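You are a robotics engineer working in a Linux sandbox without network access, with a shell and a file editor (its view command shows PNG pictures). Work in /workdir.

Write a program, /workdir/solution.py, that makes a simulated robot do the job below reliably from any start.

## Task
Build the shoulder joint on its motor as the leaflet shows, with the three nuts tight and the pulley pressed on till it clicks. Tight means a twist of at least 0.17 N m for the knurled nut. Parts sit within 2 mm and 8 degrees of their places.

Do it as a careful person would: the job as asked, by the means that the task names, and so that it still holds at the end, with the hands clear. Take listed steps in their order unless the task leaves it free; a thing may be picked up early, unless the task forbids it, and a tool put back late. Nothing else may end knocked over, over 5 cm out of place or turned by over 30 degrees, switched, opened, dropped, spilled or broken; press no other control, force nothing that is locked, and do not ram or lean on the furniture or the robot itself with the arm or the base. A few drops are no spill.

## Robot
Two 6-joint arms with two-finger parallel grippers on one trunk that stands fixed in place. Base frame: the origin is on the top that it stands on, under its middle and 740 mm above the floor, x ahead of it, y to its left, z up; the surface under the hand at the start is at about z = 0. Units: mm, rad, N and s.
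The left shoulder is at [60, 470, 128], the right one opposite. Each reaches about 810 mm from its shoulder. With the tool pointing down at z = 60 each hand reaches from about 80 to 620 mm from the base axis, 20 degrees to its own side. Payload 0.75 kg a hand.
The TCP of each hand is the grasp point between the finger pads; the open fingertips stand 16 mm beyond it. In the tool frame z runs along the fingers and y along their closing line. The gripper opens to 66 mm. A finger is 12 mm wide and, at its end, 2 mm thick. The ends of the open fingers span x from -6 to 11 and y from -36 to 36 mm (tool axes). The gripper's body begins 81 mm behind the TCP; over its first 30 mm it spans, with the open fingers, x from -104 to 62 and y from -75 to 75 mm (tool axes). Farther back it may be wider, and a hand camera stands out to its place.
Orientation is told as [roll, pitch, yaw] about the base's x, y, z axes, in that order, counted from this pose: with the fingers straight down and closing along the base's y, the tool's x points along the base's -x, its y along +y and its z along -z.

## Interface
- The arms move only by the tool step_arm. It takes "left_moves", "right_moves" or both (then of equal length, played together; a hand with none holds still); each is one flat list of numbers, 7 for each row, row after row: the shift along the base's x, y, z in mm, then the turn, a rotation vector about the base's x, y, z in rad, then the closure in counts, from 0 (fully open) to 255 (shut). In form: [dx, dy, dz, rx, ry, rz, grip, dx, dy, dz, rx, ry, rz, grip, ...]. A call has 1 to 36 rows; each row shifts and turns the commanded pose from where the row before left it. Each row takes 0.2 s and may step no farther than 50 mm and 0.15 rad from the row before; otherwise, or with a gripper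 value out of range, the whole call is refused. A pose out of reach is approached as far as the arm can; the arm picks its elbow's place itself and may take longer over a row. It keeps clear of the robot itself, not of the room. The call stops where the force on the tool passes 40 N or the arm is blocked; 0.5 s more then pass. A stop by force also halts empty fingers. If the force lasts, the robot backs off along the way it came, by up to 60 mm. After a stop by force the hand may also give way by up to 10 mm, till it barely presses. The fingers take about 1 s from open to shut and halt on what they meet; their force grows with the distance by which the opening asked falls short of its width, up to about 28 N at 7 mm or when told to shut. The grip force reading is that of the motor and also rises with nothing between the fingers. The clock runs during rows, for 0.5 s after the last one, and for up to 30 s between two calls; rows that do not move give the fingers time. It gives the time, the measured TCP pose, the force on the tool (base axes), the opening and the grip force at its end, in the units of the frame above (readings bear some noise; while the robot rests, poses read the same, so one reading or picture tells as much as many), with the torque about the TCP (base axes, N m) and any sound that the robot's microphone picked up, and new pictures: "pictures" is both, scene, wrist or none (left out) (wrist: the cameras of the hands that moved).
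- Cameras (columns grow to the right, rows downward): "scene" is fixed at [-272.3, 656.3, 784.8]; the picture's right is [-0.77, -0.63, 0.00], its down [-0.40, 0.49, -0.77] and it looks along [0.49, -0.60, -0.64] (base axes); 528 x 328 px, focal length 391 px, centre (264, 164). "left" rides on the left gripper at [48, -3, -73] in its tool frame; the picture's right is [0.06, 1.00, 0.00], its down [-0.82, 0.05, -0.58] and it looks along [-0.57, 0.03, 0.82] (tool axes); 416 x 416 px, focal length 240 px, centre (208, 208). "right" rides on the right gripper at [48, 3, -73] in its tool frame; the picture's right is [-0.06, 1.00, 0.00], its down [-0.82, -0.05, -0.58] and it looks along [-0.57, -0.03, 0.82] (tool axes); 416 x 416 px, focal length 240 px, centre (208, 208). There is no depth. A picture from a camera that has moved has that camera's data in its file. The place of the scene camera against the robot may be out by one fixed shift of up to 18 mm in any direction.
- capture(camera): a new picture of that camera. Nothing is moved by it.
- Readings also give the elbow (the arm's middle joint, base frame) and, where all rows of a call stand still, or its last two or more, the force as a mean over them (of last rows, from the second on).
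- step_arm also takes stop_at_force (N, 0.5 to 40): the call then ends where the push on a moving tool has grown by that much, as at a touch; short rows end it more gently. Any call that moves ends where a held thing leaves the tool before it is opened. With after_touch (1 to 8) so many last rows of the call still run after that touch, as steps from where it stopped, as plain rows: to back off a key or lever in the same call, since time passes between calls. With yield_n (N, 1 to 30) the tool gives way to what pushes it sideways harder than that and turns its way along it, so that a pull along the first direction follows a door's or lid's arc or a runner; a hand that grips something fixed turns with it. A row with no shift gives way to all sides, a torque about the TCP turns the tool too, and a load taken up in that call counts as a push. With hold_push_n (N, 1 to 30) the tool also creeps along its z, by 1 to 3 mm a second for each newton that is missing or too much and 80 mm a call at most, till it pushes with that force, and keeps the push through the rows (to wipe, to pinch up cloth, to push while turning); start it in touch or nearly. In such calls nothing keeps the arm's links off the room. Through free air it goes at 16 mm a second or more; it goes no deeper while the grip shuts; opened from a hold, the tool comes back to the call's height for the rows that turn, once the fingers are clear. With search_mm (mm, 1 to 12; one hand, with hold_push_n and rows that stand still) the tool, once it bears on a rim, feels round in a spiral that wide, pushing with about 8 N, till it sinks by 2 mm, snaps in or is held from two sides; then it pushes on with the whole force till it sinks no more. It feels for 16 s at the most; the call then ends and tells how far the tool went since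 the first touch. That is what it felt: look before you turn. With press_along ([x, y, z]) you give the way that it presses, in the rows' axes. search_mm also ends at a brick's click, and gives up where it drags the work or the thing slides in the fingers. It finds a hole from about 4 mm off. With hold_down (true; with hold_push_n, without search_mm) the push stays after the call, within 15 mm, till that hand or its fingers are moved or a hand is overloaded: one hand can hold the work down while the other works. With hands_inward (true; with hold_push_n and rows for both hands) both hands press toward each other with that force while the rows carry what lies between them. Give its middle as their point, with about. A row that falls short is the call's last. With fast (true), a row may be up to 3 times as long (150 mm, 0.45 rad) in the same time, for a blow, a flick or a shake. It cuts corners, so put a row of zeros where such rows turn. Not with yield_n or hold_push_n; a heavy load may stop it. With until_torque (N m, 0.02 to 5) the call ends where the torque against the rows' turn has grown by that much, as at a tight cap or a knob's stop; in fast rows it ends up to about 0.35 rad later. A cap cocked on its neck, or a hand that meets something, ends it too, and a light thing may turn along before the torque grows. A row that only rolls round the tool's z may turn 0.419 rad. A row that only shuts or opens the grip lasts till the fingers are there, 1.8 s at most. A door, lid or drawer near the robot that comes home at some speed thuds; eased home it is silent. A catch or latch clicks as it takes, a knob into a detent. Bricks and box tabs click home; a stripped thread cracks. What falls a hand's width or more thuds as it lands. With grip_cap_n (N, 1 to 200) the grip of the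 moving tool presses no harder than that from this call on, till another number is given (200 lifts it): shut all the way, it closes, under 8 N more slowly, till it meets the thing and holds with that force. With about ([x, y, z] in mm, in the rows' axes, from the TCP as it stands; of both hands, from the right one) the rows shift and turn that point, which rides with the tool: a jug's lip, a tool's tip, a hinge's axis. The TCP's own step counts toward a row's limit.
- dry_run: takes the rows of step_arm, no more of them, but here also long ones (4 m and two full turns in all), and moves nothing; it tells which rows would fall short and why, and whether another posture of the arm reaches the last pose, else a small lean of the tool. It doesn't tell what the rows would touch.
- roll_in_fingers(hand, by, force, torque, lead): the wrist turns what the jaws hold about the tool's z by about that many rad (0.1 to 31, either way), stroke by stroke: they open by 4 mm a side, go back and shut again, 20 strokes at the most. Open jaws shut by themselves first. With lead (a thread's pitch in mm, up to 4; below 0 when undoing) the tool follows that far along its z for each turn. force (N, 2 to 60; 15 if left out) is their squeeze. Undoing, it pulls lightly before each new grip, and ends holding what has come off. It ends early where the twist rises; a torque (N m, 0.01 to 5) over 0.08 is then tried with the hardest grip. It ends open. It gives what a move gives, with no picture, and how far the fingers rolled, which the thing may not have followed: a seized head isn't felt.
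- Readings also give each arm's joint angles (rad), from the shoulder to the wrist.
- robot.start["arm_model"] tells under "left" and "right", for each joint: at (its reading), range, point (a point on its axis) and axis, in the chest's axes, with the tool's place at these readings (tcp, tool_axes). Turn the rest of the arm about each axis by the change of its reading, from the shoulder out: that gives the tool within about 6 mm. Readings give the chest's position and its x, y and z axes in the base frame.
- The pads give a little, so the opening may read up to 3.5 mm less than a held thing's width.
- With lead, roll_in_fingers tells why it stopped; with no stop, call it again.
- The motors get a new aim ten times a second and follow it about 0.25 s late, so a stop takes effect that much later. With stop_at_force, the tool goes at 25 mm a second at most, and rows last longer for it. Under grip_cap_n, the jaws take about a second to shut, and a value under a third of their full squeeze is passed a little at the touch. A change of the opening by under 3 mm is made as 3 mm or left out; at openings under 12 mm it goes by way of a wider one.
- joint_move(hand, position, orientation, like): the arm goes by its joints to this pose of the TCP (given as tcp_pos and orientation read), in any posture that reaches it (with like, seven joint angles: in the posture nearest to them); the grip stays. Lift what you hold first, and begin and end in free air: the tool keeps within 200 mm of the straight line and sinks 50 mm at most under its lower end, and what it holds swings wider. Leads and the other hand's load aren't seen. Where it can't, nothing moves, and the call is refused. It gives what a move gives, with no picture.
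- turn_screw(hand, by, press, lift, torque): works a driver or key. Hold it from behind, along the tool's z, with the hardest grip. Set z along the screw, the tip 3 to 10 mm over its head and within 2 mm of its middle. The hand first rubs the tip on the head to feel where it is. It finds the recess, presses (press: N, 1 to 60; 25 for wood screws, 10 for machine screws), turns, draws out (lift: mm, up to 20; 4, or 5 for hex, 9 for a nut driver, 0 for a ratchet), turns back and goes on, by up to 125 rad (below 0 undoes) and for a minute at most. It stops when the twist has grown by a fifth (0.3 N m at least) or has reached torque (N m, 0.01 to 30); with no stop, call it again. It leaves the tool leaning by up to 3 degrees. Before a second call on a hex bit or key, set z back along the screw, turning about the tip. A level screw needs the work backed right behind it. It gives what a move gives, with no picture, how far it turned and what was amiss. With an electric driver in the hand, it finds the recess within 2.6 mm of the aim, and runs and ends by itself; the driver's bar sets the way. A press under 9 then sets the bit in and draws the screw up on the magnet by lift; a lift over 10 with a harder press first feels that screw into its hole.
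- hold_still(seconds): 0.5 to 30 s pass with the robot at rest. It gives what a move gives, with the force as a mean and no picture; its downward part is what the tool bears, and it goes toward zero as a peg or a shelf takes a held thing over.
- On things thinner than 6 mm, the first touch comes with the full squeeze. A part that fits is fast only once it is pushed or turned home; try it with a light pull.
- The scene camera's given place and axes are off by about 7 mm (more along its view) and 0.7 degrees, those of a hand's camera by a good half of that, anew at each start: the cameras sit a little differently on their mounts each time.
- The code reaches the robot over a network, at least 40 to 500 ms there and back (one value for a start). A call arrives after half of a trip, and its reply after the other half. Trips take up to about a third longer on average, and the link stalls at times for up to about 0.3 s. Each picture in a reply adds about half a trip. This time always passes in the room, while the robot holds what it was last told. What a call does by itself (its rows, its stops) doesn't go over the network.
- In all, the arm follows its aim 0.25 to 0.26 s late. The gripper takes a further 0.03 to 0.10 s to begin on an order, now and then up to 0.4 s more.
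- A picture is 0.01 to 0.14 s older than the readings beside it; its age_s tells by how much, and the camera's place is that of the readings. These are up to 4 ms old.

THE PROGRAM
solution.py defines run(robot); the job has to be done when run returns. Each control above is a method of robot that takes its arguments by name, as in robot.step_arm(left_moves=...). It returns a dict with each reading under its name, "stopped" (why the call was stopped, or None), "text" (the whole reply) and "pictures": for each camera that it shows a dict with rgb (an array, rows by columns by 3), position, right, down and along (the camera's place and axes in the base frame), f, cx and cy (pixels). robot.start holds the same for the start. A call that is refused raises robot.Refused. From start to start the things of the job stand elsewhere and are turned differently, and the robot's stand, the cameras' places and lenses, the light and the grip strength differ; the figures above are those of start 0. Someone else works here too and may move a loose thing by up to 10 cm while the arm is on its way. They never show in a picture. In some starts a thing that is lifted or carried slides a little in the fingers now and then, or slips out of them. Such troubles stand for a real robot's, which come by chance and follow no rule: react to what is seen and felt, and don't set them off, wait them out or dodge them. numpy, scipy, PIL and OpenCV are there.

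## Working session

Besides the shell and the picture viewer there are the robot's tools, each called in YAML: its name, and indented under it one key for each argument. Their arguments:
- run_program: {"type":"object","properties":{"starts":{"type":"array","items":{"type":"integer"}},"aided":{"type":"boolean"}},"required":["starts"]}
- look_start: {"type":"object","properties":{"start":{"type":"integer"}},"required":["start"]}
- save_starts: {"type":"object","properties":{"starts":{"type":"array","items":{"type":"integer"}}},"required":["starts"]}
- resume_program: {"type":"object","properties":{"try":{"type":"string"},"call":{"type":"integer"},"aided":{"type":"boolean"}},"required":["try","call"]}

Start 0 reads:
t: 0.0
left_tcp_pos: [395.2, 470.1, 202.0]
left_orientation: [0.002, 0.017, 0.002]
left_ft_force: [-0.3, 0.5, 0.7]
left_ft_torque: [-0.01, 0.01, 0.0]
left_finger_gap: 66.0
left_gripper_force: 0.1
left_joint angles: [0.0, -0.065, 0.0, 1.733, -0.002, 1.491, 0.002]
left_elbow: [100.1, 469.8, 431.0]
right_tcp_pos: [275.6, -353.6, 356.5]
right_orientation: [-0.007, 0.012, 0.002]
right_ft_force: [-0.6, -1.2, 0.8]
right_ft_torque: [0.0, 0.06, -0.01]
right_finger_gap: 66.0
right_gripper_force: 0.0
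right_joint angles: [0.496, -0.279, 0.0, 1.428, 0.0, 2.009, 0.492]
right_elbow: [37.0, -482.0, 432.9]
chest position: [0.3, -0.2, 128.0]
chest axes: [[1.0, 0.0, 0.0], [0.0, 1.0, 0.0], [0.0, 0.0, 1.0]]
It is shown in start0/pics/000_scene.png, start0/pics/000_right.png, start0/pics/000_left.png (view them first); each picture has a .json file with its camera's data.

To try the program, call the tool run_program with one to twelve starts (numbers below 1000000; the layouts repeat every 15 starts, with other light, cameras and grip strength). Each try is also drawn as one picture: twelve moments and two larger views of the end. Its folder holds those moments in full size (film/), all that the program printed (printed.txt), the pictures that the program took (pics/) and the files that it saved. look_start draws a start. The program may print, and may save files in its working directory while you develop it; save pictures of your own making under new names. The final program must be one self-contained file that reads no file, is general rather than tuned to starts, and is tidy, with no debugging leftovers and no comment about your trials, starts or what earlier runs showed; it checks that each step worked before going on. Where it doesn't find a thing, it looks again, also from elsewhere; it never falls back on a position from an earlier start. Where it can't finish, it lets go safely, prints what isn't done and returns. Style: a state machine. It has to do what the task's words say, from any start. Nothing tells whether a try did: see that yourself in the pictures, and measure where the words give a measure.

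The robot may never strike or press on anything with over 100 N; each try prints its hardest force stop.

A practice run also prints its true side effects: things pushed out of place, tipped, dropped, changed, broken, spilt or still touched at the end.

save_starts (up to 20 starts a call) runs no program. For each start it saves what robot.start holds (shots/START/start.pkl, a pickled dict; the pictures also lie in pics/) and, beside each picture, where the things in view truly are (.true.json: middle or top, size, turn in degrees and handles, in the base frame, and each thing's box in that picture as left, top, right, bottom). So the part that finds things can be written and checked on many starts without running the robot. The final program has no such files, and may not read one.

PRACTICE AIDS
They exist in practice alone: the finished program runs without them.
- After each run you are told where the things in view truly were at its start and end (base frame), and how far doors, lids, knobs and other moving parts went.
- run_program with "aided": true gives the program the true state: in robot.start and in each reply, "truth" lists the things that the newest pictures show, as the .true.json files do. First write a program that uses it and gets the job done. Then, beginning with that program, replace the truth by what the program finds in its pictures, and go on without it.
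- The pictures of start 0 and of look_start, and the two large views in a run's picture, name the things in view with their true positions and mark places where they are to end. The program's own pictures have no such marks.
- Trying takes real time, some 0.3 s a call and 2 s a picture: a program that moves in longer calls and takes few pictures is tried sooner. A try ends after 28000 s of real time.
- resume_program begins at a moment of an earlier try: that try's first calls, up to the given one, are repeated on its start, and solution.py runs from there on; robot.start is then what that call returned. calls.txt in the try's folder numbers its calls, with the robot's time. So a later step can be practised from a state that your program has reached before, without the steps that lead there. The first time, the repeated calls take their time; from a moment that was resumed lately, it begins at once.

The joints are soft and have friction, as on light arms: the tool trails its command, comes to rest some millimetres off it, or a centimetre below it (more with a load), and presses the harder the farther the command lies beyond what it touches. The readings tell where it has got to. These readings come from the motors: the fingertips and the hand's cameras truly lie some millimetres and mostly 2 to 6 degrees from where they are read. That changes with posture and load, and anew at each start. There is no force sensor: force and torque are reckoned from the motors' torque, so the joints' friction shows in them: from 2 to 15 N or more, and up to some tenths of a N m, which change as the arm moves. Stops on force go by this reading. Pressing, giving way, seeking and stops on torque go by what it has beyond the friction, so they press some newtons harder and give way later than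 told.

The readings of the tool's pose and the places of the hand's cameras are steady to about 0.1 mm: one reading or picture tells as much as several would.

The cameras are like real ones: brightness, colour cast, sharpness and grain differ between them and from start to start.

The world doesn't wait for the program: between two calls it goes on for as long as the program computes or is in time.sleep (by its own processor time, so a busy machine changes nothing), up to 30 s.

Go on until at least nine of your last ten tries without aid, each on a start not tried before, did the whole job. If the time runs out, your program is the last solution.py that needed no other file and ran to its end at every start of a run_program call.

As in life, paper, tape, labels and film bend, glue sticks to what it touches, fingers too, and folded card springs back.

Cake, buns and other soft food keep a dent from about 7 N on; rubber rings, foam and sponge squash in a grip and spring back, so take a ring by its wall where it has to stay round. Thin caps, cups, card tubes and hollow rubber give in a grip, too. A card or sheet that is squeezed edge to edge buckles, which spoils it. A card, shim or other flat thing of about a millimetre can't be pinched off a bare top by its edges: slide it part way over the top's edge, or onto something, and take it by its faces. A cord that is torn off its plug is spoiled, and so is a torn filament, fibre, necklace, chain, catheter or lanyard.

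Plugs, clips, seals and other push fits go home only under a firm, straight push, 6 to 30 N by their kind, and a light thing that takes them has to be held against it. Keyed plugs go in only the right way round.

```bash
cd /workdir; ls -laR . | head -50; cat start0/pics/*.json; nproc; free -g; python3 -V
```

```text
.:
total 16
drwxr-xr-x  4 agent agent 4096 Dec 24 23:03 .
drwxr-xr-x 22 root  root  4096 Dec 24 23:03 ..
drwxr-xr-x  2 agent agent 4096 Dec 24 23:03 pics
drwxr-xr-x  3 agent agent 4096 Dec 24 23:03 start0

./pics:
total 8
drwxr-xr-x 2 agent agent 4096 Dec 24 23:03 .
drwxr-xr-x 4 agent agent 4096 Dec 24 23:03 ..

./start0:
total 12
drwxr-xr-x 3 agent agent 4096 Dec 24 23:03 .
drwxr-xr-x 4 agent agent 4096 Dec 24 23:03 ..
drwxr-xr-x 2 agent agent 4096 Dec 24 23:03 pics

./start0/pics:
total 636
drwxr-xr-x 2 agent agent   4096 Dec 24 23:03 .
drwxr-xr-x 3 agent agent   4096 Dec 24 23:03 ..
-rw-r--r-- 1 agent agent    192 Jan  1  1970 000_left.json
-rw-r--r-- 1 agent agent 178050 Jan  1  1970 000_left.png
-rw-r--r-- 1 agent agent    197 Jan  1  1970 000_right.json
-rw-r--r-- 1 agent agent 183657 Jan  1  1970 000_right.png
-rw-r--r-- 1 agent agent    196 Jan  1  1970 000_scene.json
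-rw-r--r-- 1 agent agent 264407 Jan  1  1970 000_scene.png
{"position": [348.9, 467.0, 276.4], "right": [-0.0631, 0.998, 0.001], "down": [0.8262, 0.0517, 0.561], "along": [0.5598, 0.0363, -0.8278], "f": 240.1, "cx": 208.0, "cy": 208.0, "age_s": 0.044}{"position": [229.7, -350.5, 430.2], "right": [0.0567, 0.9983, -0.0081], "down": [0.8235, -0.0423, 0.5658], "along": [0.5645, -0.0387, -0.8245], "f": 240.1, "cx": 208.0, "cy": 208.0, "age_s": 0.03}{"position": [-272.3, 656.3, 784.8], "right": [-0.7727, -0.6348, 0.0], "down": [-0.4047, 0.4927, -0.7704], "along": [0.489, -0.5952, -0.6376], "f": 391.0, "cx": 264.0, "cy": 164.0, "age_s": 0.087}2
               total        used        free      shared  buff/cache   available
Mem:               3           0           3           0           0           3
Swap:              0           0           0
Python 3.13.15
```

View /workdir/start0/pics/000_scene.png

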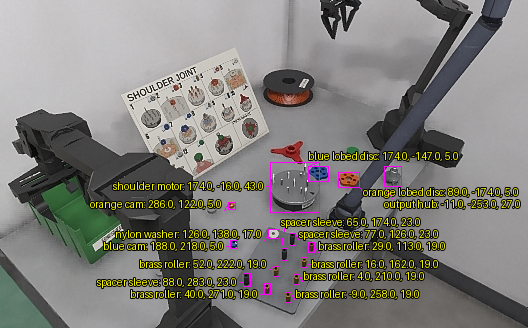

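View /workdir/start0/pics/000_right.png

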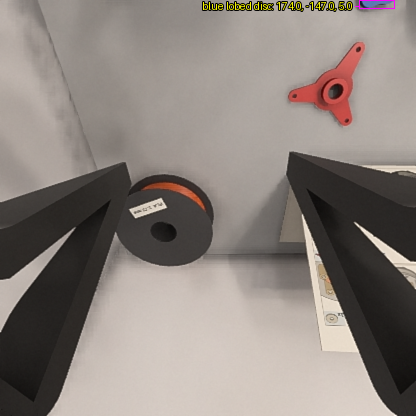

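View /workdir/start0/pics/000_left.png

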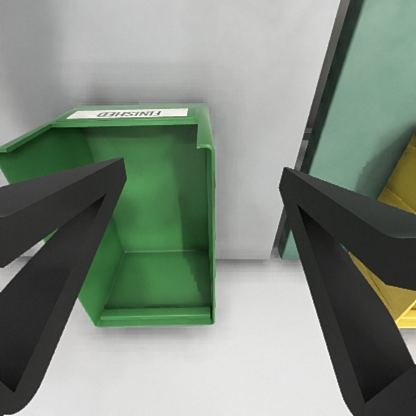

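save_starts:
  starts: [0,1,2,3,4,5,6,7,8,9,10,11,12,13,14]

```text
shots/0: start.pkl, pics/000_scene.true.json, pics/000_right.true.json, pics/000_left.true.json
shots/1: start.pkl, pics/000_scene.true.json, pics/000_right.true.json, pics/000_left.true.json
shots/2: start.pkl, pics/000_scene.true.json, pics/000_right.true.json, pics/000_left.true.json
shots/3: start.pkl, pics/000_scene.true.json, pics/000_right.true.json, pics/000_left.true.json
shots/4: start.pkl, pics/000_scene.true.json, pics/000_right.true.json, pics/000_left.true.json
shots/5: start.pkl, pics/000_scene.true.json, pics/000_right.true.json, pics/000_left.true.json
shots/6: start.pkl, pics/000_scene.true.json, pics/000_right.true.json, pics/000_left.true.json
shots/7: start.pkl, pics/000_scene.true.json, pics/000_right.true.json, pics/000_left.true.json
shots/8: start.pkl, pics/000_scene.true.json, pics/000_right.true.json, pics/000_left.true.json
shots/9: start.pkl, pics/000_scene.true.json, pics/000_right.true.json, pics/000_left.true.json
shots/10: start.pkl, pics/000_scene.true.json, pics/000_right.true.json, pics/000_left.true.json
shots/11: start.pkl, pics/000_scene.true.json, pics/000_right.true.json, pics/000_left.true.json
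shots/12: start.pkl, pics/000_scene.true.json, pics/000_right.true.json, pics/000_left.true.json
shots/13: start.pkl, pics/000_scene.true.json, pics/000_right.true.json, pics/000_left.true.json
shots/14: start.pkl, pics/000_scene.true.json, pics/000_right.true.json, pics/000_left.true.json
```

look_start:
  start: 1

```text
t: 0.0
left_tcp_pos: [394.3, 471.1, 201.8]
left_orientation: [0.0, 0.021, 0.0]
left_ft_force: [0.5, -0.4, -0.6]
left_ft_torque: [-0.03, -0.02, -0.01]
left_finger_gap: 66.0
left_gripper_force: 0.2
left_joint angles: [-0.003, -0.065, 0.0, 1.735, 0.0, 1.492, -0.005]
left_elbow: [100.0, 469.8, 431.0]
right_tcp_pos: [311.4, -280.1, 324.3]
right_orientation: [-0.012, 0.014, 0.002]
right_ft_force: [0.1, 0.1, -0.1]
right_ft_torque: [0.01, -0.03, 0.01]
right_finger_gap: 66.0
right_gripper_force: 0.1
right_joint angles: [0.648, -0.087, 0.0, 1.346, -0.002, 1.901, 0.644]
right_elbow: [87.0, -450.0, 431.9]
chest position: [0.0, 0.1, 127.9]
chest axes: [[1.0, 0.0, 0.0], [0.0, 1.0, 0.0], [0.0, 0.0, 1.0]]
pictures: runs/002_start1/pics/000_scene.png, runs/002_start1/pics/000_right.png, runs/002_start1/pics/000_left.png
```

```bash
cd /workdir; ls shots/0 shots/0/pics; cat shots/0/pics/000_scene.true.json; echo; python3 -c "
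import pickle
d=pickle.load(open('shots/0/start.pkl','rb'))
for k,v in d.items():
    if k=='pictures': 
        for c,p in v.items(): print(c,{a:(b if a!='rgb' else b.shape) for a,b in p.items()})
    else: print(k,repr(v))
"
```

```text
shots/0:
pics
start.pkl

shots/0/pics:
000_left.json
000_left.png
000_left.true.json
000_right.json
000_right.png
000_right.true.json
000_scene.json
000_scene.png
000_scene.true.json
{"time_s": 0.0, "things": [{"name": "shoulder motor", "centre": [174.0, -16.0, 43.0], "size": [136.0, 136.0, 85.0], "yaw": -85.0, "tilt": 0, "foot_top_z": [0.0, 85.0], "box": [270, 162, 319, 212]}, {"name": "brass roller", "centre": [-9.0, 258.0, 19.0], "size": [13.0, 12.0, 21.0], "yaw": -76.0, "tilt": 0, "foot_top_z": [8.0, 29.0], "box": [285, 292, 291, 302]}, {"name": "brass roller", "centre": [4.0, 210.0, 19.0], "size": [13.0, 12.0, 21.0], "yaw": -76.0, "tilt": 0, "foot_top_z": [8.0, 29.0], "box": [293, 274, 299, 284]}, {"name": "brass roller", "centre": [16.0, 162.0, 19.0], "size": [13.0, 12.0, 21.0], "yaw": -76.0, "tilt": 0, "foot_top_z": [8.0, 29.0], "box": [301, 257, 307, 267]}, {"name": "brass roller", "centre": [29.0, 113.0, 19.0], "size": [13.0, 12.0, 21.0], "yaw": -76.0, "tilt": 0, "foot_top_z": [8.0, 29.0], "box": [308, 242, 314, 252]}, {"name": "brass roller", "centre": [40.0, 271.0, 19.0], "size": [13.0, 12.0, 21.0], "yaw": -76.0, "tilt": 0, "foot_top_z": [8.0, 29.0], "box": [264, 283, 270, 294]}, {"name": "brass roller", "centre": [52.0, 222.0, 19.0], "size": [13.0, 12.0, 21.0], "yaw": -76.0, "tilt": 0, "foot_top_z": [8.0, 29.0], "box": [273, 266, 279, 276]}, {"name": "spacer sleeve", "centre": [65.0, 174.0, 23.0], "size": [14.0, 13.0, 29.0], "yaw": -76.0, "tilt": 0, "foot_top_z": [8.0, 37.0], "box": [281, 248, 287, 260]}, {"name": "spacer sleeve",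 "centre": [77.0, 126.0, 23.0], "size": [14.0, 13.0, 29.0], "yaw": -76.0, "tilt": 0, "foot_top_z": [8.0, 37.0], "box": [289, 233, 295, 245]}, {"name": "spacer sleeve", "centre": [88.0, 283.0, 23.0], "size": [14.0, 13.0, 29.0], "yaw": -76.0, "tilt": 0, "foot_top_z": [8.0, 37.0], "box": [243, 273, 250, 286]}, {"name": "nylon washer", "centre": [126.0, 138.0, 17.0], "size": [27.0, 26.0, 3.0], "yaw": -76.0, "tilt": 0, "foot_top_z": [16.0, 19.0], "box": [268, 229, 279, 238]}, {"name": "orange cam", "centre": [286.0, 122.0, 5.0], "size": [19.0, 19.0, 9.0], "yaw": -99.0, "tilt": 0, "foot_top_z": [0.0, 9.0], "box": [228, 202, 235, 209]}, {"name": "orange lobed disc", "centre": [89.0, -174.0, 5.0], "size": [58.0, 59.0, 9.0], "yaw": -96.0, "tilt": 0, "foot_top_z": [0.0, 9.0], "box": [338, 172, 359, 187]}, {"name": "blue cam", "centre": [188.0, 218.0, 5.0], "size": [19.0, 19.0, 9.0], "yaw": -83.0, "tilt": 0, "foot_top_z": [0.0, 9.0], "box": [230, 240, 237, 248]}, {"name": "blue lobed disc", "centre": [174.0, -147.0, 5.0], "size": [58.0, 59.0, 9.0], "yaw": -102.0, "tilt": 0, "foot_top_z": [0.0, 9.0], "box": [308, 166, 328, 181]}, {"name": "output hub", "centre": [-11.0, -253.0, 27.0], "size": [46.0, 44.0, 54.0], "yaw": -86.0, "tilt": 0, "foot_top_z": [0.0, 54.0], "box": [384, 166, 401, 186]}]}
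stopped None
text 't: 0.0\nleft_tcp_pos: [395.2, 470.1, 202.0]\nleft_orientation: [0.002, 0.017, 0.002]\nleft_ft_force: [-0.3, 0.5, 0.7]\nleft_ft_torque: [-0.01, 0.01, 0.0]\nleft_finger_gap: 66.0\nleft_gripper_force: 0.1\nleft_joint angles: [0.0, -0.065, 0.0, 1.733, -0.002, 1.491, 0.002]\nleft_elbow: [100.1, 469.8, 431.0]\nright_tcp_pos: [275.6, -353.6, 356.5]\nright_orientation: [-0.007, 0.012, 0.002]\nright_ft_force: [-0.6, -1.2, 0.8]\nright_ft_torque: [0.0, 0.06, -0.01]\nright_finger_gap: 66.0\nright_gripper_force: 0.0\nright_joint angles: [0.496, -0.279, 0.0, 1.428, 0.0, 2.009, 0.492]\nright_elbow: [37.0, -482.0, 432.9]\nchest position: [0.3, -0.2, 128.0]\nchest axes: [[1.0, 0.0, 0.0], [0.0, 1.0, 0.0], [0.0, 0.0, 1.0]]'
t 0.0
left_tcp_pos [395.2, 470.1, 202.0]
left_orientation [0.002, 0.017, 0.002]
left_ft_force [-0.3, 0.5, 0.7]
left_ft_torque [-0.01, 0.01, 0.0]
left_finger_gap 66.0
left_gripper_force 0.1
left_joint angles [0.0, -0.065, 0.0, 1.733, -0.002, 1.491, 0.002]
left_elbow [100.1, 469.8, 431.0]
right_tcp_pos [275.6, -353.6, 356.5]
right_orientation [-0.007, 0.012, 0.002]
right_ft_force [-0.6, -1.2, 0.8]
right_ft_torque [0.0, 0.06, -0.01]
right_finger_gap 66.0
right_gripper_force 0.0
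right_joint angles [0.496, -0.279, 0.0, 1.428, 0.0, 2.009, 0.492]
right_elbow [37.0, -482.0, 432.9]
chest position [0.3, -0.2, 128.0]
chest axes [[1.0, 0.0, 0.0], [0.0, 1.0, 0.0], [0.0, 0.0, 1.0]]
scene {'position': array([-272.3,  656.3,  784.8]), 'right': array([-0.7727, -0.6348,  0.    ]), 'down': array([-0.4047,  0.4927, -0.7704]), 'along': array([ 0.489 , -0.5952, -0.6376]), 'f': 391.0, 'cx': 264.0, 'cy': 164.0, 'age_s': 0.087, 'rgb': (328, 528, 3)}
right {'position': array([ 229.7, -350.5,  430.2]), 'right': array([ 0.0567,  0.9983, -0.0081]), 'down': array([ 0.8235, -0.0423,  0.5658]), 'along': array([ 0.5645, -0.0387, -0.8245]), 'f': 240.1, 'cx': 208.0, 'cy': 208.0, 'age_s': 0.03, 'rgb': (416, 416, 3)}
left {'position': array([348.9, 467. , 276.4]), 'right': array([-0.0631,  0.998 ,  0.001 ]), 'down': array([0.8262, 0.0517, 0.561 ]), 'along': array([ 0.5598,  0.0363, -0.8278]), 'f': 240.1, 'cx': 208.0, 'cy': 208.0, 'age_s': 0.044, 'rgb': (416, 416, 3)}
arm_model {'left': {'at': [0.0007, -0.06528, 0.0, 1.73381, -0.00105, 1.49069, 0.00244], 'range': [[-3.05433, 3.05433], [-1.81514, 1.22173], [0.0, 0.0], [0.03491, 3.10669], [-3.05433, 3.05433], [-1.8326, 2.19911], [-3.05433, 3.05433]], 'point': [[60.0, 470.0, -48.0], [60.0, 470.0, 0.0], [60.0, 470.0, 0.0], [99.9, 470.0, 303.3], [298.9, 469.8, 283.7], [398.4, 469.8, 274.0], [396.6, 469.9, 169.2]], 'axis': [[0.0, 0.0, -1.0], [0.0007, 1.0, 0.0], [0.0, 0.0, 0.0], [0.0007, 1.0, 0.0], [-0.9952, 0.0007, 0.0977], [0.0008, 1.0, 0.001], [0.0178, -0.001, 0.9998]], 'slides': [False, False, False, False, False, False, False], 'tcp': [395.0, 470.0, 74.3], 'tool_axes': [[-0.9999, -0.0025, 0.017], [-0.0024, 1.0, 0.0011], [-0.017, 0.001, -0.9999]]}, 'right': {'at': [0.49498, -0.27978, 0.0, 1.42681, 0.00017, 2.00835, 0.49201], 'range':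 [[-3.05433, 3.05433], [-1.81514, 1.22173], [0.0, 0.0], [0.03491, 3.10669], [-3.05433, 3.05433], [-1.8326, 2.19911], [-3.05433, 3.05433]], 'point': [[60.0, -470.0, -48.0], [60.0, -470.0, 0.0], [60.0, -470.0, 0.0], [37.5, -482.2, 304.8], [197.9, -395.6, 387.1], [278.1, -352.3, 428.2], [276.8, -352.9, 323.4]], 'axis': [[0.0, 0.0, 1.0], [-0.4751, 0.88, 0.0], [0.0, 0.0, 0.0], [-0.4751, 0.88, 0.0], [0.8021, 0.433, 0.4112], [-0.4751, 0.8799, 0.0002], [-0.0123, -0.0064, -0.9999]], 'slides': [False, False, False, False, False, False, False], 'tcp': [275.7, -353.5, 228.4], 'tool_axes': [[-0.9999, -0.0023, 0.0115], [-0.0024, 1.0, -0.0064], [-0.0115, -0.0064, -0.9999]]}}
```

```bash
cd /workdir; mkdir -p tmp; python3 -c "
from PIL import Image
im=Image.open('shots/0/pics/000_scene.png'); im.resize((1584,984),Image.LANCZOS).save('tmp/s0.png')
W=Image.new('RGB',(528*3,328*5))
for i in range(15):
    W.paste(Image.open(f'shots/{i}/pics/000_scene.png'),((i%3)*528,(i//3)*328))
W.save('tmp/all.png')
"
```

```text
(no output)
```

View /workdir/tmp/s0.png

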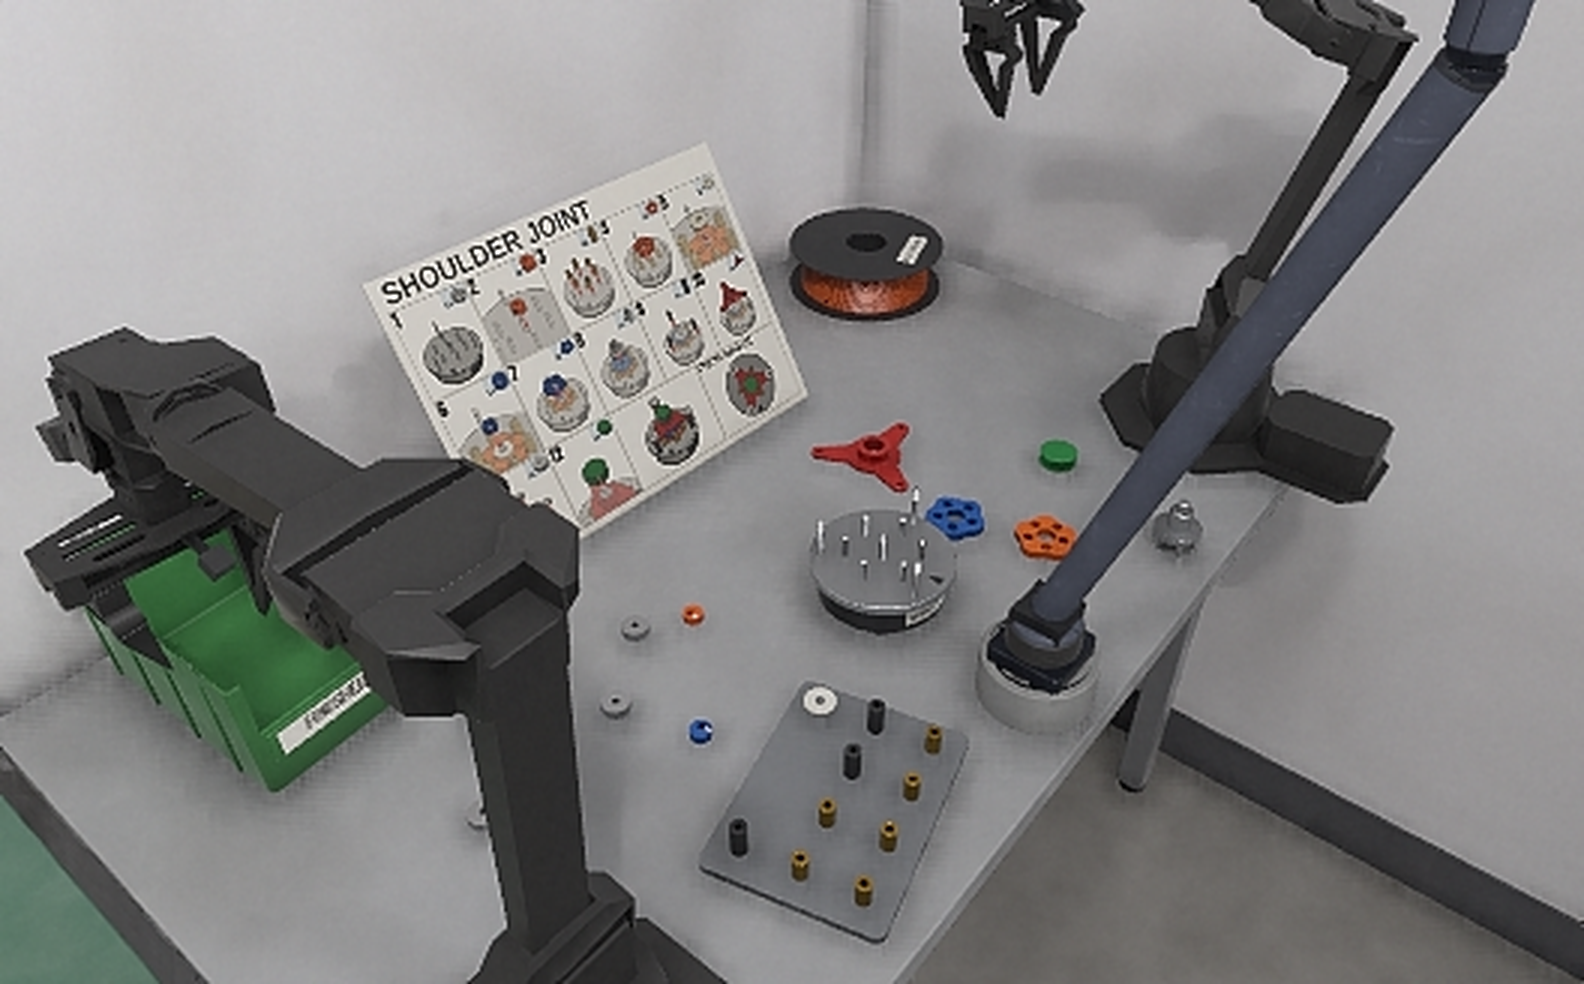

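View /workdir/tmp/all.png

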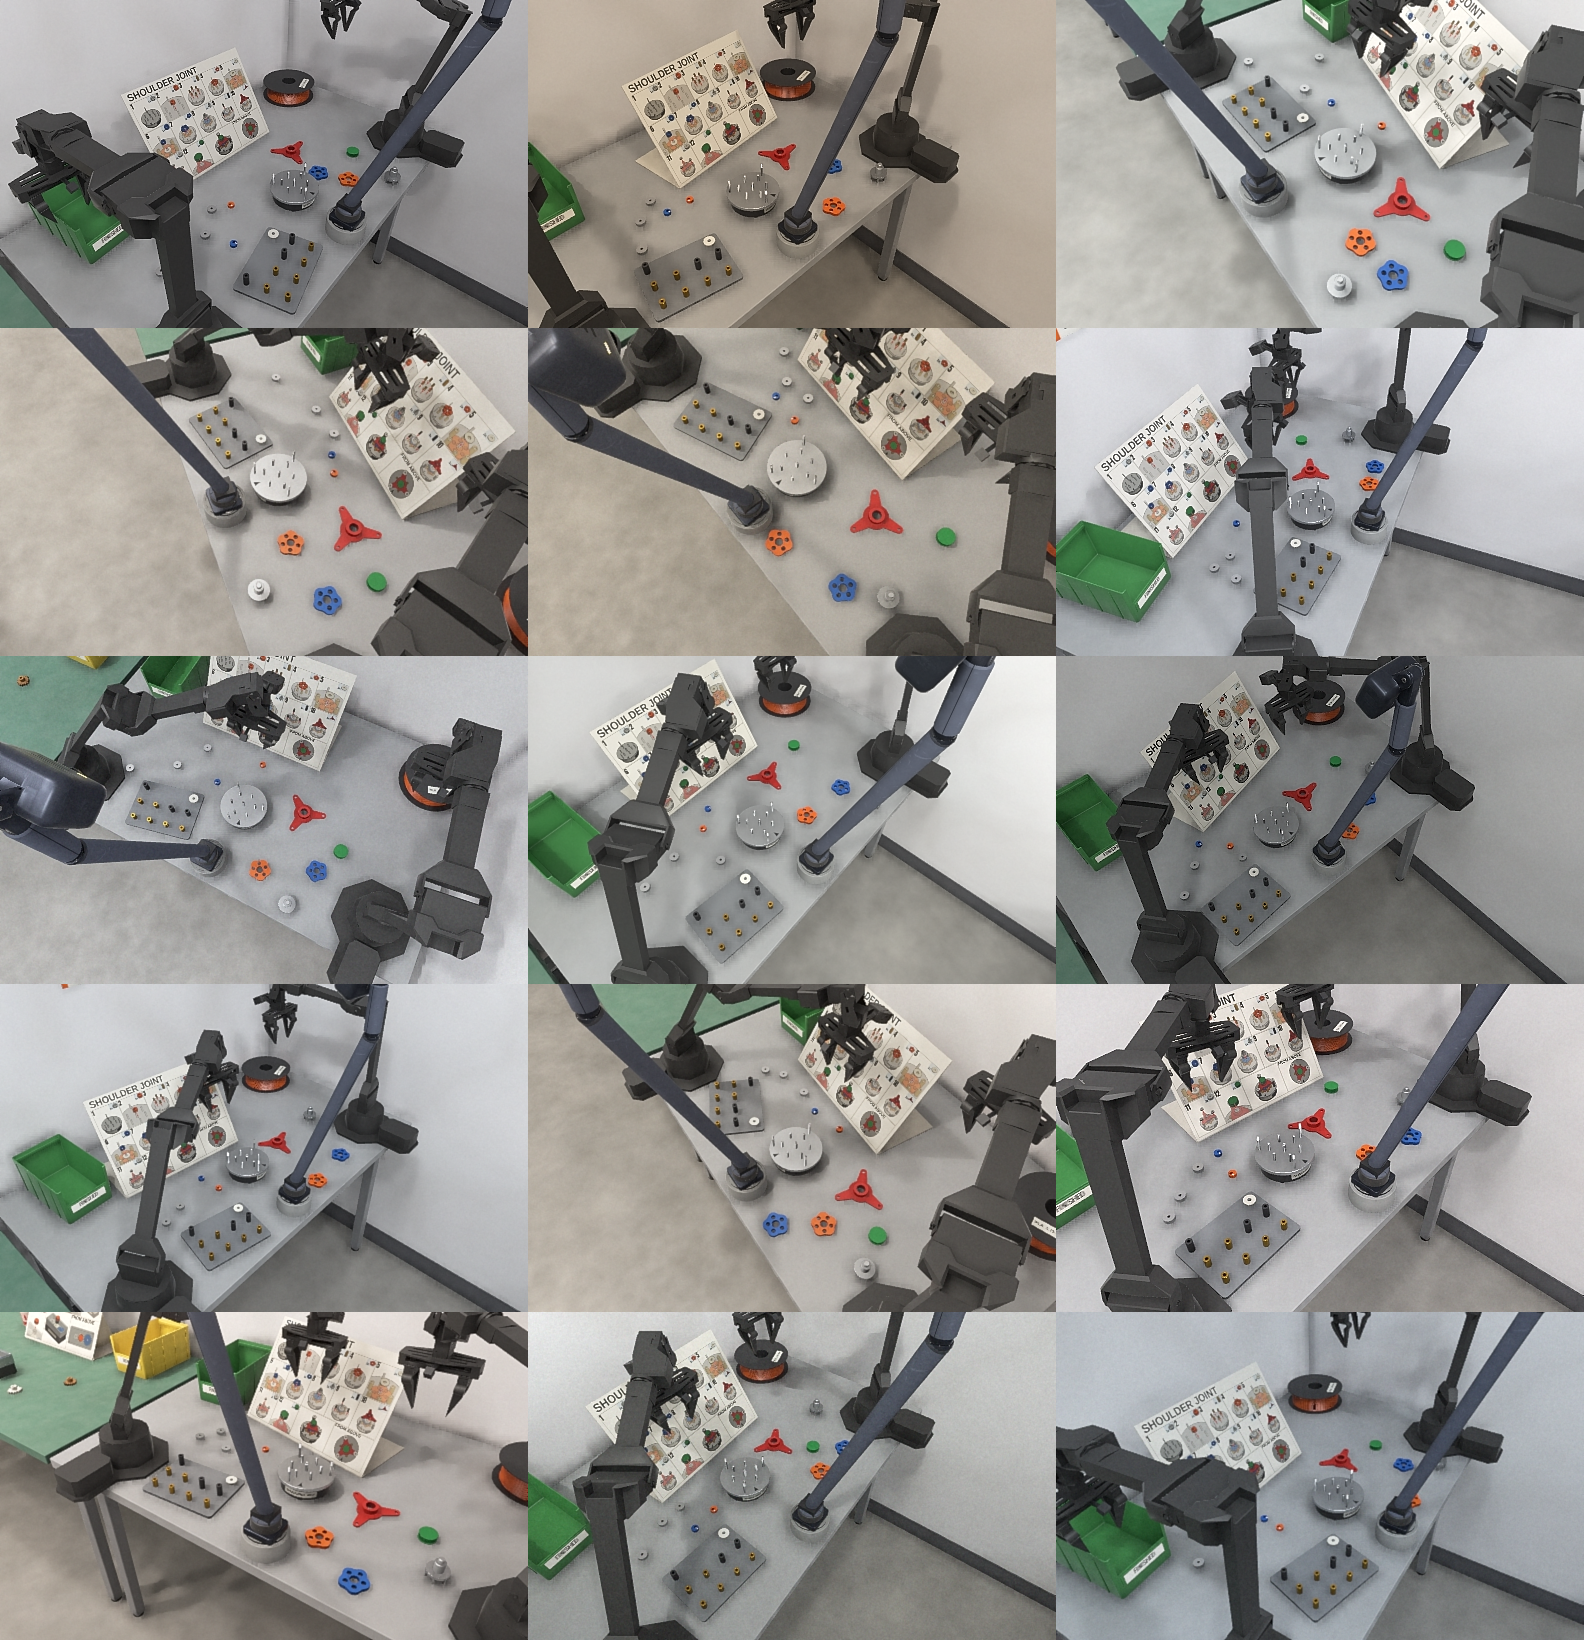

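```bash
cd /workdir; python3 -c "
import json,pickle
for i in range(15):
    d=pickle.load(open(f'shots/{i}/start.pkl','rb'))
    print('==',i,d['left_tcp_pos'],d['left_orientation'],d['right_tcp_pos'],d['right_orientation'],d['scene']['position'] if 'scene' in d else d['pictures']['scene']['position'])
    seen=set()
    for c in ['scene','left','right']:
        for t in json.load(open(f'shots/{i}/pics/000_{c}.true.json'))['things']:
            k=(t['name'],tuple(t['centre']))
            if k in seen: continue
            seen.add(k)
            if 'roller' in t['name'] or 'sleeve' in t['name']:
                print(t['name'][0],t['centre'][:2],end=' ');continue
            print('\n  ',t['name'],t['centre'],t['size'],t['yaw'],{a:b for a,b in t.items() if a not in ('name','centre','size','yaw','box','tilt')},end='')
    print()
"
```

```text
== 0 [395.2, 470.1, 202.0] [0.002, 0.017, 0.002] [275.6, -353.6, 356.5] [-0.007, 0.012, 0.002] [-272.3  656.3  784.8]

   shoulder motor [174.0, -16.0, 43.0] [136.0, 136.0, 85.0] -85.0 {'foot_top_z': [0.0, 85.0]}b [-9.0, 258.0] b [4.0, 210.0] b [16.0, 162.0] b [29.0, 113.0] b [40.0, 271.0] b [52.0, 222.0] s [65.0, 174.0] s [77.0, 126.0] s [88.0, 283.0] 
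   nylon washer [126.0, 138.0, 17.0] [27.0, 26.0, 3.0] -76.0 {'foot_top_z': [16.0, 19.0]}
   orange cam [286.0, 122.0, 5.0] [19.0, 19.0, 9.0] -99.0 {'foot_top_z': [0.0, 9.0]}
   orange lobed disc [89.0, -174.0, 5.0] [58.0, 59.0, 9.0] -96.0 {'foot_top_z': [0.0, 9.0]}
   blue cam [188.0, 218.0, 5.0] [19.0, 19.0, 9.0] -83.0 {'foot_top_z': [0.0, 9.0]}
   blue lobed disc [174.0, -147.0, 5.0] [58.0, 59.0, 9.0] -102.0 {'foot_top_z': [0.0, 9.0]}
   output hub [-11.0, -253.0, 27.0] [46.0, 44.0, 54.0] -86.0 {'foot_top_z': [0.0, 54.0]}
== 1 [394.3, 471.1, 201.8] [0.0, 0.021, 0.0] [311.4, -280.1, 324.3] [-0.012, 0.014, 0.002] [-471.4  481.1  829. ]

   shoulder motor [175.0, -12.0, 43.0] [136.0, 136.0, 85.0] -65.0 {'foot_top_z': [0.0, 85.0]}b [66.0, 324.0] b [56.0, 275.0] b [46.0, 226.0] b [37.0, 176.0] b [115.0, 314.0] b [105.0, 265.0] s [95.0, 216.0] s [86.0, 167.0] s [164.0, 305.0] 
   nylon washer [135.0, 157.0, 17.0] [27.0, 26.0, 3.0] -101.0 {'foot_top_z': [16.0, 19.0]}
   orange cam [292.0, 107.0, 5.0] [19.0, 19.0, 9.0] -117.0 {'foot_top_z': [0.0, 9.0]}
   orange lobed disc [16.0, -144.0, 5.0] [58.0, 59.0, 9.0] -103.0 {'foot_top_z': [0.0, 9.0]}
   blue cam [294.0, 174.0, 5.0] [19.0, 19.0, 9.0] -75.0 {'foot_top_z': [0.0, 9.0]}
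   blue lobed disc [126.0, -265.0, 5.0] [58.0, 59.0, 9.0] -95.0 {'foot_top_z': [0.0, 9.0]}
   output hub [5.0, -318.0, 27.0] [46.0, 44.0, 54.0] -89.0 {'foot_top_z': [0.0, 54.0]}
== 2 [286.9, 27.0, 225.3] [0.021, 0.012, -0.009] [308.9, -281.5, 257.9] [-0.012, 0.016, 0.005] [-201.1 -480.4  829.5]

   shoulder motor [195.0, -22.0, 43.0] [136.0, 136.0, 85.0] -103.0 {'foot_top_z': [0.0, 85.0]}b [76.0, 276.0] b [79.0, 226.0] b [82.0, 176.0] b [85.0, 126.0] b [126.0, 279.0] b [129.0, 229.0] s [132.0, 179.0] s [135.0, 129.0] s [176.0, 282.0] 
   nylon washer [184.0, 132.0, 17.0] [27.0, 26.0, 3.0] -87.0 {'foot_top_z': [16.0, 19.0]}
   orange cam [335.0, 15.0, 5.0] [19.0, 19.0, 9.0] -75.0 {'foot_top_z': [0.0, 9.0]}
   orange lobed disc [105.0, -198.0, 5.0] [58.0, 59.0, 9.0] -90.0 {'foot_top_z': [0.0, 9.0]}
   blue cam [278.0, 145.0, 5.0] [19.0, 19.0, 9.0] -88.0 {'foot_top_z': [0.0, 9.0]}
   blue lobed disc [113.0, -293.0, 5.0] [58.0, 59.0, 9.0] -83.0 {'foot_top_z': [0.0, 9.0]}
   output hub [12.0, -255.0, 27.0] [46.0, 44.0, 54.0] -88.0 {'foot_top_z': [0.0, 54.0]}
== 3 [353.3, 30.6, 207.1] [0.04, 0.028, -0.007] [372.0, -307.1, 228.3] [-0.011, 0.016, 0.003] [ -95.5 -462.7  858.3]

   shoulder motor [142.0, 16.0, 43.0] [136.0, 136.0, 85.0] -90.0 {'foot_top_z': [0.0, 85.0]}b [23.0, 284.0] b [33.0, 235.0] b [44.0, 187.0] b [54.0, 138.0] b [72.0, 295.0] b [82.0, 246.0] s [92.0, 197.0] s [103.0, 148.0] s [120.0, 305.0] 
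   nylon washer [152.0, 159.0, 17.0] [27.0, 26.0, 3.0] -78.0 {'foot_top_z': [16.0, 19.0]}
   orange cam [288.0, -2.0, 5.0] [19.0, 19.0, 9.0] -99.0 {'foot_top_z': [0.0, 9.0]}
   orange lobed disc [109.0, -137.0, 5.0] [58.0, 59.0, 9.0] -116.0 {'foot_top_z': [0.0, 9.0]}
   blue cam [309.0, 53.0, 5.0] [19.0, 19.0, 9.0] -88.0 {'foot_top_z': [0.0, 9.0]}
   blue lobed disc [128.0, -287.0, 5.0] [58.0, 59.0, 9.0] -100.0 {'foot_top_z': [0.0, 9.0]}
   output hub [1.0, -218.0, 27.0] [46.0, 44.0, 54.0] -88.0 {'foot_top_z': [0.0, 54.0]}
== 4 [287.4, 19.0, 225.6] [0.021, 0.012, -0.009] [320.2, -269.4, 288.4] [-0.012, 0.014, 0.004] [-127.1 -314.7  975.6]

   shoulder motor [143.0, 10.0, 43.0] [136.0, 136.0, 85.0] -85.0 {'foot_top_z': [0.0, 85.0]}b [18.0, 288.0] b [37.0, 242.0] b [56.0, 195.0] b [75.0, 149.0] b [65.0, 307.0] b [84.0, 261.0] s [103.0, 214.0] s [122.0, 168.0] s [111.0, 326.0] 
   nylon washer [168.0, 187.0, 17.0] [27.0, 26.0, 3.0] -68.0 {'foot_top_z': [16.0, 19.0]}
   orange cam [230.0, 125.0, 5.0] [19.0, 19.0, 9.0] -123.0 {'foot_top_z': [0.0, 9.0]}
   orange lobed disc [7.0, -92.0, 5.0] [58.0, 59.0, 9.0] -96.0 {'foot_top_z': [0.0, 9.0]}
   blue cam [237.0, 208.0, 5.0] [19.0, 19.0, 9.0] -88.0 {'foot_top_z': [0.0, 9.0]}
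   blue lobed disc [50.0, -260.0, 5.0] [58.0, 59.0, 9.0] -90.0 {'foot_top_z': [0.0, 9.0]}
   output hub [108.0, -333.0, 27.0] [46.0, 44.0, 54.0] -81.0 {'foot_top_z': [0.0, 54.0]}
== 5 [287.1, 20.1, 225.7] [0.019, 0.011, -0.009] [360.1, -268.8, 227.9] [-0.013, 0.017, 0.005] [-193.8  851.2  945.2]

   shoulder motor [171.0, 4.0, 43.0] [136.0, 136.0, 85.0] -87.0 {'foot_top_z': [0.0, 85.0]}b [76.0, 287.0] b [72.0, 238.0] b [68.0, 188.0] b [64.0, 138.0] b [126.0, 283.0] b [122.0, 233.0] s [118.0, 183.0] s [114.0, 134.0] 
   nylon washer [163.0, 129.0, 17.0] [27.0, 26.0, 3.0] -95.0 {'foot_top_z': [16.0, 19.0]}
   orange cam [354.0, 37.0, 5.0] [19.0, 19.0, 9.0] -106.0 {'foot_top_z': [0.0, 9.0]}
   orange lobed disc [56.0, -183.0, 5.0] [58.0, 59.0, 9.0] -98.0 {'foot_top_z': [0.0, 9.0]}
   blue cam [353.0, 115.0, 5.0] [19.0, 19.0, 9.0] -118.0 {'foot_top_z': [0.0, 9.0]}
   blue lobed disc [64.0, -274.0, 5.0] [58.0, 59.0, 9.0] -73.0 {'foot_top_z': [0.0, 9.0]}
   output hub [193.0, -386.0, 27.0] [46.0, 44.0, 54.0] -92.0 {'foot_top_z': [0.0, 54.0]}
   three-armed cover [255.0, -186.0, 9.0] [105.0, 118.0, 17.0] -65.0 {'foot_top_z': [0.0, 17.0]}
== 6 [287.1, 12.4, 225.4] [0.021, 0.013, -0.009] [329.5, -430.0, 259.0] [-0.004, 0.014, 0.002] [-156.8 -260.7  988.4]

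   shoulder motor [179.0, -15.0, 43.0] [136.0, 136.0, 85.0] -76.0 {'foot_top_z': [0.0, 85.0]}b [7.0, 260.0] b [29.0, 162.0] b [56.0, 271.0] b [67.0, 222.0] s [78.0, 173.0] s [89.0, 124.0] s [105.0, 282.0] 
   nylon washer [138.0, 136.0, 17.0] [27.0, 26.0, 3.0] -77.0 {'foot_top_z': [16.0, 19.0]}
   orange cam [344.0, 10.0, 5.0] [19.0, 19.0, 9.0] -65.0 {'foot_top_z': [0.0, 9.0]}
   orange lobed disc [41.0, -139.0, 5.0] [58.0, 59.0, 9.0] -111.0 {'foot_top_z': [0.0, 9.0]}
   blue cam [224.0, 106.0, 5.0] [19.0, 19.0, 9.0] -123.0 {'foot_top_z': [0.0, 9.0]}
   blue lobed disc [112.0, -285.0, 5.0] [58.0, 59.0, 9.0] -101.0 {'foot_top_z': [0.0, 9.0]}
   output hub [-11.0, -250.0, 27.0] [46.0, 44.0, 54.0] -75.0 {'foot_top_z': [0.0, 54.0]}
   three-armed cover [259.0, -190.0, 9.0] [105.0, 118.0, 17.0] -70.0 {'foot_top_z': [0.0, 17.0]}
   knurled nut [215.0, 245.0, 7.0] [25.0, 25.0, 13.0] -88.0 {'foot_top_z': [0.0, 13.0]}
== 7 [280.4, 69.7, 269.9] [0.019, 0.01, -0.005] [407.1, -306.9, 228.1] [-0.009, 0.017, 0.004] [-230.5  375.5  880.9]

   shoulder motor [188.0, 17.0, 43.0] [136.0, 136.0, 85.0] -83.0 {'foot_top_z': [0.0, 85.0]}b [28.0, 312.0] b [23.0, 263.0] b [18.0, 213.0] b [12.0, 163.0] b [78.0, 307.0] b [73.0, 257.0] s [67.0, 208.0] s [62.0, 158.0] s [128.0, 302.0] 
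   nylon washer [112.0, 153.0, 17.0] [27.0, 26.0, 3.0] -96.0 {'foot_top_z': [16.0, 19.0]}
   orange cam [321.0, 118.0, 5.0] [19.0, 19.0, 9.0] -89.0 {'foot_top_z': [0.0, 9.0]}
   orange lobed disc [126.0, -114.0, 5.0] [58.0, 59.0, 9.0] -99.0 {'foot_top_z': [0.0, 9.0]}
   blue cam [364.0, 61.0, 5.0] [19.0, 19.0, 9.0] -70.0 {'foot_top_z': [0.0, 9.0]}
   blue lobed disc [112.0, -273.0, 5.0] [58.0, 59.0, 9.0] -102.0 {'foot_top_z': [0.0, 9.0]}
   three-armed cover [325.0, -167.0, 9.0] [105.0, 118.0, 17.0] -70.0 {'foot_top_z': [0.0, 17.0]}
== 8 [317.8, 154.7, 227.0] [0.017, 0.012, -0.005] [323.2, -139.3, 226.8] [-0.017, 0.014, 0.007] [-493.1  479.8 1126.8]

   shoulder motor [179.0, 50.0, 43.0] [136.0, 136.0, 85.0] -77.0 {'foot_top_z': [0.0, 85.0]}b [-11.0, 329.0] b [-6.0, 280.0] b [-1.0, 230.0] b [4.0, 180.0] b [39.0, 334.0] b [44.0, 285.0] s [49.0, 235.0] s [54.0, 185.0] s [89.0, 339.0] 
   nylon washer [103.0, 190.0, 17.0] [27.0, 26.0, 3.0] -84.0 {'foot_top_z': [16.0, 19.0]}
   orange cam [229.0, 187.0, 5.0] [19.0, 19.0, 9.0] -106.0 {'foot_top_z': [0.0, 9.0]}
   orange lobed disc [36.0, -116.0, 5.0] [58.0, 59.0, 9.0] -87.0 {'foot_top_z': [0.0, 9.0]}
   blue cam [295.0, 253.0, 5.0] [19.0, 19.0, 9.0] -83.0 {'foot_top_z': [0.0, 9.0]}
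   blue lobed disc [95.0, -254.0, 5.0] [58.0, 59.0, 9.0] -91.0 {'foot_top_z': [0.0, 9.0]}
   output hub [166.0, -343.0, 27.0] [46.0, 44.0, 54.0] -71.0 {'foot_top_z': [0.0, 54.0]}
== 9 [288.3, 4.6, 225.8] [0.019, 0.01, -0.007] [413.7, -421.1, 252.5] [-0.004, 0.019, 0.002] [-551.7  745.6  944.6]

   shoulder motor [200.0, -16.0, 43.0] [136.0, 136.0, 85.0] -70.0 {'foot_top_z': [0.0, 85.0]}b [29.0, 295.0] b [19.0, 246.0] b [9.0, 197.0] b [-1.0, 148.0] b [78.0, 286.0] b [68.0, 237.0] s [58.0, 188.0] s [48.0, 139.0] s [127.0, 276.0] 
   nylon washer [97.0, 129.0, 17.0] [27.0, 26.0, 3.0] -101.0 {'foot_top_z': [16.0, 19.0]}
   orange cam [208.0, 101.0, 5.0] [19.0, 19.0, 9.0] -66.0 {'foot_top_z': [0.0, 9.0]}
   orange lobed disc [9.0, -124.0, 5.0] [58.0, 59.0, 9.0] -109.0 {'foot_top_z': [0.0, 9.0]}
   blue cam [279.0, 106.0, 5.0] [19.0, 19.0, 9.0] -57.0 {'foot_top_z': [0.0, 9.0]}
   blue lobed disc [27.0, -278.0, 5.0] [58.0, 59.0, 9.0] -76.0 {'foot_top_z': [0.0, 9.0]}
   output hub [231.0, -378.0, 27.0] [46.0, 44.0, 54.0] -108.0 {'foot_top_z': [0.0, 54.0]}
== 10 [286.9, 24.2, 225.5] [0.021, 0.011, -0.007] [347.5, -321.7, 291.6] [-0.005, 0.016, 0.002] [-179.4 -472.9  870.9]

   shoulder motor [147.0, -1.0, 43.0] [136.0, 136.0, 85.0] -101.0 {'foot_top_z': [0.0, 85.0]}b [90.0, 332.0] b [68.0, 287.0] b [45.0, 243.0] b [23.0, 198.0] b [135.0, 310.0] b [112.0, 265.0] s [90.0, 220.0] s [67.0, 175.0] s [179.0, 287.0] 
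   nylon washer [112.0, 153.0, 17.0] [27.0, 26.0, 3.0] -117.0 {'foot_top_z': [16.0, 19.0]}
   orange cam [298.0, 6.0, 5.0] [19.0, 19.0, 9.0] -122.0 {'foot_top_z': [0.0, 9.0]}
   orange lobed disc [94.0, -197.0, 5.0] [58.0, 59.0, 9.0] -121.0 {'foot_top_z': [0.0, 9.0]}
   blue cam [280.0, 98.0, 5.0] [19.0, 19.0, 9.0] -71.0 {'foot_top_z': [0.0, 9.0]}
   blue lobed disc [0.0, -137.0, 5.0] [58.0, 59.0, 9.0] -68.0 {'foot_top_z': [0.0, 9.0]}
   output hub [101.0, -335.0, 27.0] [46.0, 44.0, 54.0] -115.0 {'foot_top_z': [0.0, 54.0]}
== 11 [320.5, 147.3, 226.5] [0.016, 0.014, -0.007] [321.7, -143.3, 227.1] [-0.016, 0.014, 0.007] [-324.7  502.   708.7]

   shoulder motor [203.0, 61.0, 43.0] [136.0, 136.0, 85.0] -83.0 {'foot_top_z': [0.0, 85.0]}b [65.0, 341.0] b [67.0, 291.0] b [69.0, 241.0] b [72.0, 191.0] b [115.0, 343.0] b [117.0, 293.0] s [119.0, 244.0] s [122.0, 194.0] s [165.0, 346.0] 
   nylon washer [171.0, 196.0, 17.0] [27.0, 26.0, 3.0] -88.0 {'foot_top_z': [16.0, 19.0]}
   orange cam [267.0, 166.0, 5.0] [19.0, 19.0, 9.0] -90.0 {'foot_top_z': [0.0, 9.0]}
   orange lobed disc [78.0, -91.0, 5.0] [58.0, 59.0, 9.0] -68.0 {'foot_top_z': [0.0, 9.0]}
   blue cam [346.0, 147.0, 5.0] [19.0, 19.0, 9.0] -108.0 {'foot_top_z': [0.0, 9.0]}
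   blue lobed disc [44.0, -214.0, 5.0] [58.0, 59.0, 9.0] -49.0 {'foot_top_z': [0.0, 9.0]}
   output hub [132.0, -319.0, 27.0] [46.0, 44.0, 54.0] -85.0 {'foot_top_z': [0.0, 54.0]}
== 12 [337.6, 100.7, 225.8] [0.019, 0.014, -0.007] [298.7, -188.2, 253.1] [-0.014, 0.012, 0.007] [-535.5 -362.8  685.4]

   shoulder motor [218.0, 32.0, 43.0] [136.0, 136.0, 85.0] -74.0 {'foot_top_z': [0.0, 85.0]}b [7.0, 320.0] b [11.0, 270.0] b [14.0, 220.0] b [18.0, 170.0] b [57.0, 324.0] b [61.0, 274.0] s [64.0, 224.0] s [68.0, 174.0] s [107.0, 327.0] 
   nylon washer [118.0, 178.0, 17.0] [27.0, 26.0, 3.0] -86.0 {'foot_top_z': [16.0, 19.0]}
   orange cam [287.0, 193.0, 5.0] [19.0, 19.0, 9.0] -70.0 {'foot_top_z': [0.0, 9.0]}
   orange lobed disc [77.0, -81.0, 5.0] [58.0, 59.0, 9.0] -82.0 {'foot_top_z': [0.0, 9.0]}
   blue lobed disc [14.0, -194.0, 5.0] [58.0, 59.0, 9.0] -85.0 {'foot_top_z': [0.0, 9.0]}
   output hub [113.0, -317.0, 27.0] [46.0, 44.0, 54.0] -110.0 {'foot_top_z': [0.0, 54.0]}
   three-armed cover [226.0, -148.0, 9.0] [105.0, 118.0, 17.0] -65.0 {'foot_top_z': [0.0, 17.0]}
== 13 [347.6, 60.2, 225.9] [0.019, 0.014, -0.005] [332.8, -253.2, 283.8] [-0.014, 0.017, 0.004] [-232.7  411.3  805.5]

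   shoulder motor [217.0, -7.0, 43.0] [136.0, 136.0, 85.0] -111.0 {'foot_top_z': [0.0, 85.0]}b [72.0, 310.0] b [67.0, 260.0] b [62.0, 211.0] b [57.0, 161.0] b [121.0, 305.0] b [117.0, 256.0] s [112.0, 206.0] s [107.0, 156.0] s [171.0, 301.0] 
   nylon washer [157.0, 151.0, 17.0] [27.0, 26.0, 3.0] -95.0 {'foot_top_z': [16.0, 19.0]}
   orange cam [233.0, 109.0, 5.0] [19.0, 19.0, 9.0] -94.0 {'foot_top_z': [0.0, 9.0]}
   orange lobed disc [73.0, -168.0, 5.0] [58.0, 59.0, 9.0] -85.0 {'foot_top_z': [0.0, 9.0]}
   blue cam [232.0, 179.0, 5.0] [19.0, 19.0, 9.0] -95.0 {'foot_top_z': [0.0, 9.0]}
   blue lobed disc [64.0, -292.0, 5.0] [58.0, 59.0, 9.0] -62.0 {'foot_top_z': [0.0, 9.0]}
   output hub [229.0, -385.0, 27.0] [46.0, 44.0, 54.0] -108.0 {'foot_top_z': [0.0, 54.0]}
== 14 [394.7, 471.3, 202.4] [-0.002, 0.018, 0.0] [299.7, -292.0, 341.4] [-0.01, 0.012, 0.003] [-235.7  728.4  770.6]

   shoulder motor [175.0, -20.0, 43.0] [136.0, 136.0, 85.0] -98.0 {'foot_top_z': [0.0, 85.0]}b [53.0, 280.0] b [41.0, 232.0] b [28.0, 184.0] b [15.0, 135.0] b [102.0, 268.0] b [89.0, 219.0] s [76.0, 171.0] s [64.0, 123.0] s [150.0, 255.0] 
   nylon washer [112.0, 110.0, 17.0] [27.0, 26.0, 3.0] -105.0 {'foot_top_z': [16.0, 19.0]}
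   orange cam [253.0, 131.0, 5.0] [19.0, 19.0, 9.0] -121.0 {'foot_top_z': [0.0, 9.0]}
   orange lobed disc [19.0, -134.0, 5.0] [58.0, 59.0, 9.0] -67.0 {'foot_top_z': [0.0, 9.0]}
   blue cam [305.0, 126.0, 5.0] [19.0, 19.0, 9.0] -83.0 {'foot_top_z': [0.0, 9.0]}
   blue lobed disc [97.0, -275.0, 5.0] [58.0, 59.0, 9.0] -33.0 {'foot_top_z': [0.0, 9.0]}
   output hub [8.0, -324.0, 27.0] [46.0, 44.0, 54.0] -97.0 {'foot_top_z': [0.0, 54.0]}
```

```bash
cd /workdir; python3 -c "
import json,numpy as np
c=json.load(open('shots/0/pics/000_scene.json'))
def ray(u,v): return np.array(c['along'])+np.array(c['right'])*(u-c['cx'])/c['f']+np.array(c['down'])*(v-c['cy'])/c['f']
def hit(u,v,z=0):
    r=ray(u,v);p=np.array(c['position']);return p+r*(z-p[2])/r[2]
print(hit(806/3,398/3),hit(583/3,535/3))
for z in (150,180,200): print(z,hit(707/3,145/3,z),hit(362/3,287/3,z))
print(hit(1040/3,700/3))
"

```

```text
[ 425.75071184 -218.98712147    0.        ] [ 4.48851610e+02  1.09363737e+02 -1.13686838e-13]
150 [ 757.62712395 -420.48142854  150.        ] [791.65394533  90.10858121 150.        ]
180 [ 708.95381942 -369.5938374   180.        ] [741.37256796 116.8662097  180.        ]
200 [ 676.50494973 -335.66877663  200.        ] [707.8516497  134.70462869 200.        ]
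[-14.95710541   5.47290979   0.        ]
```

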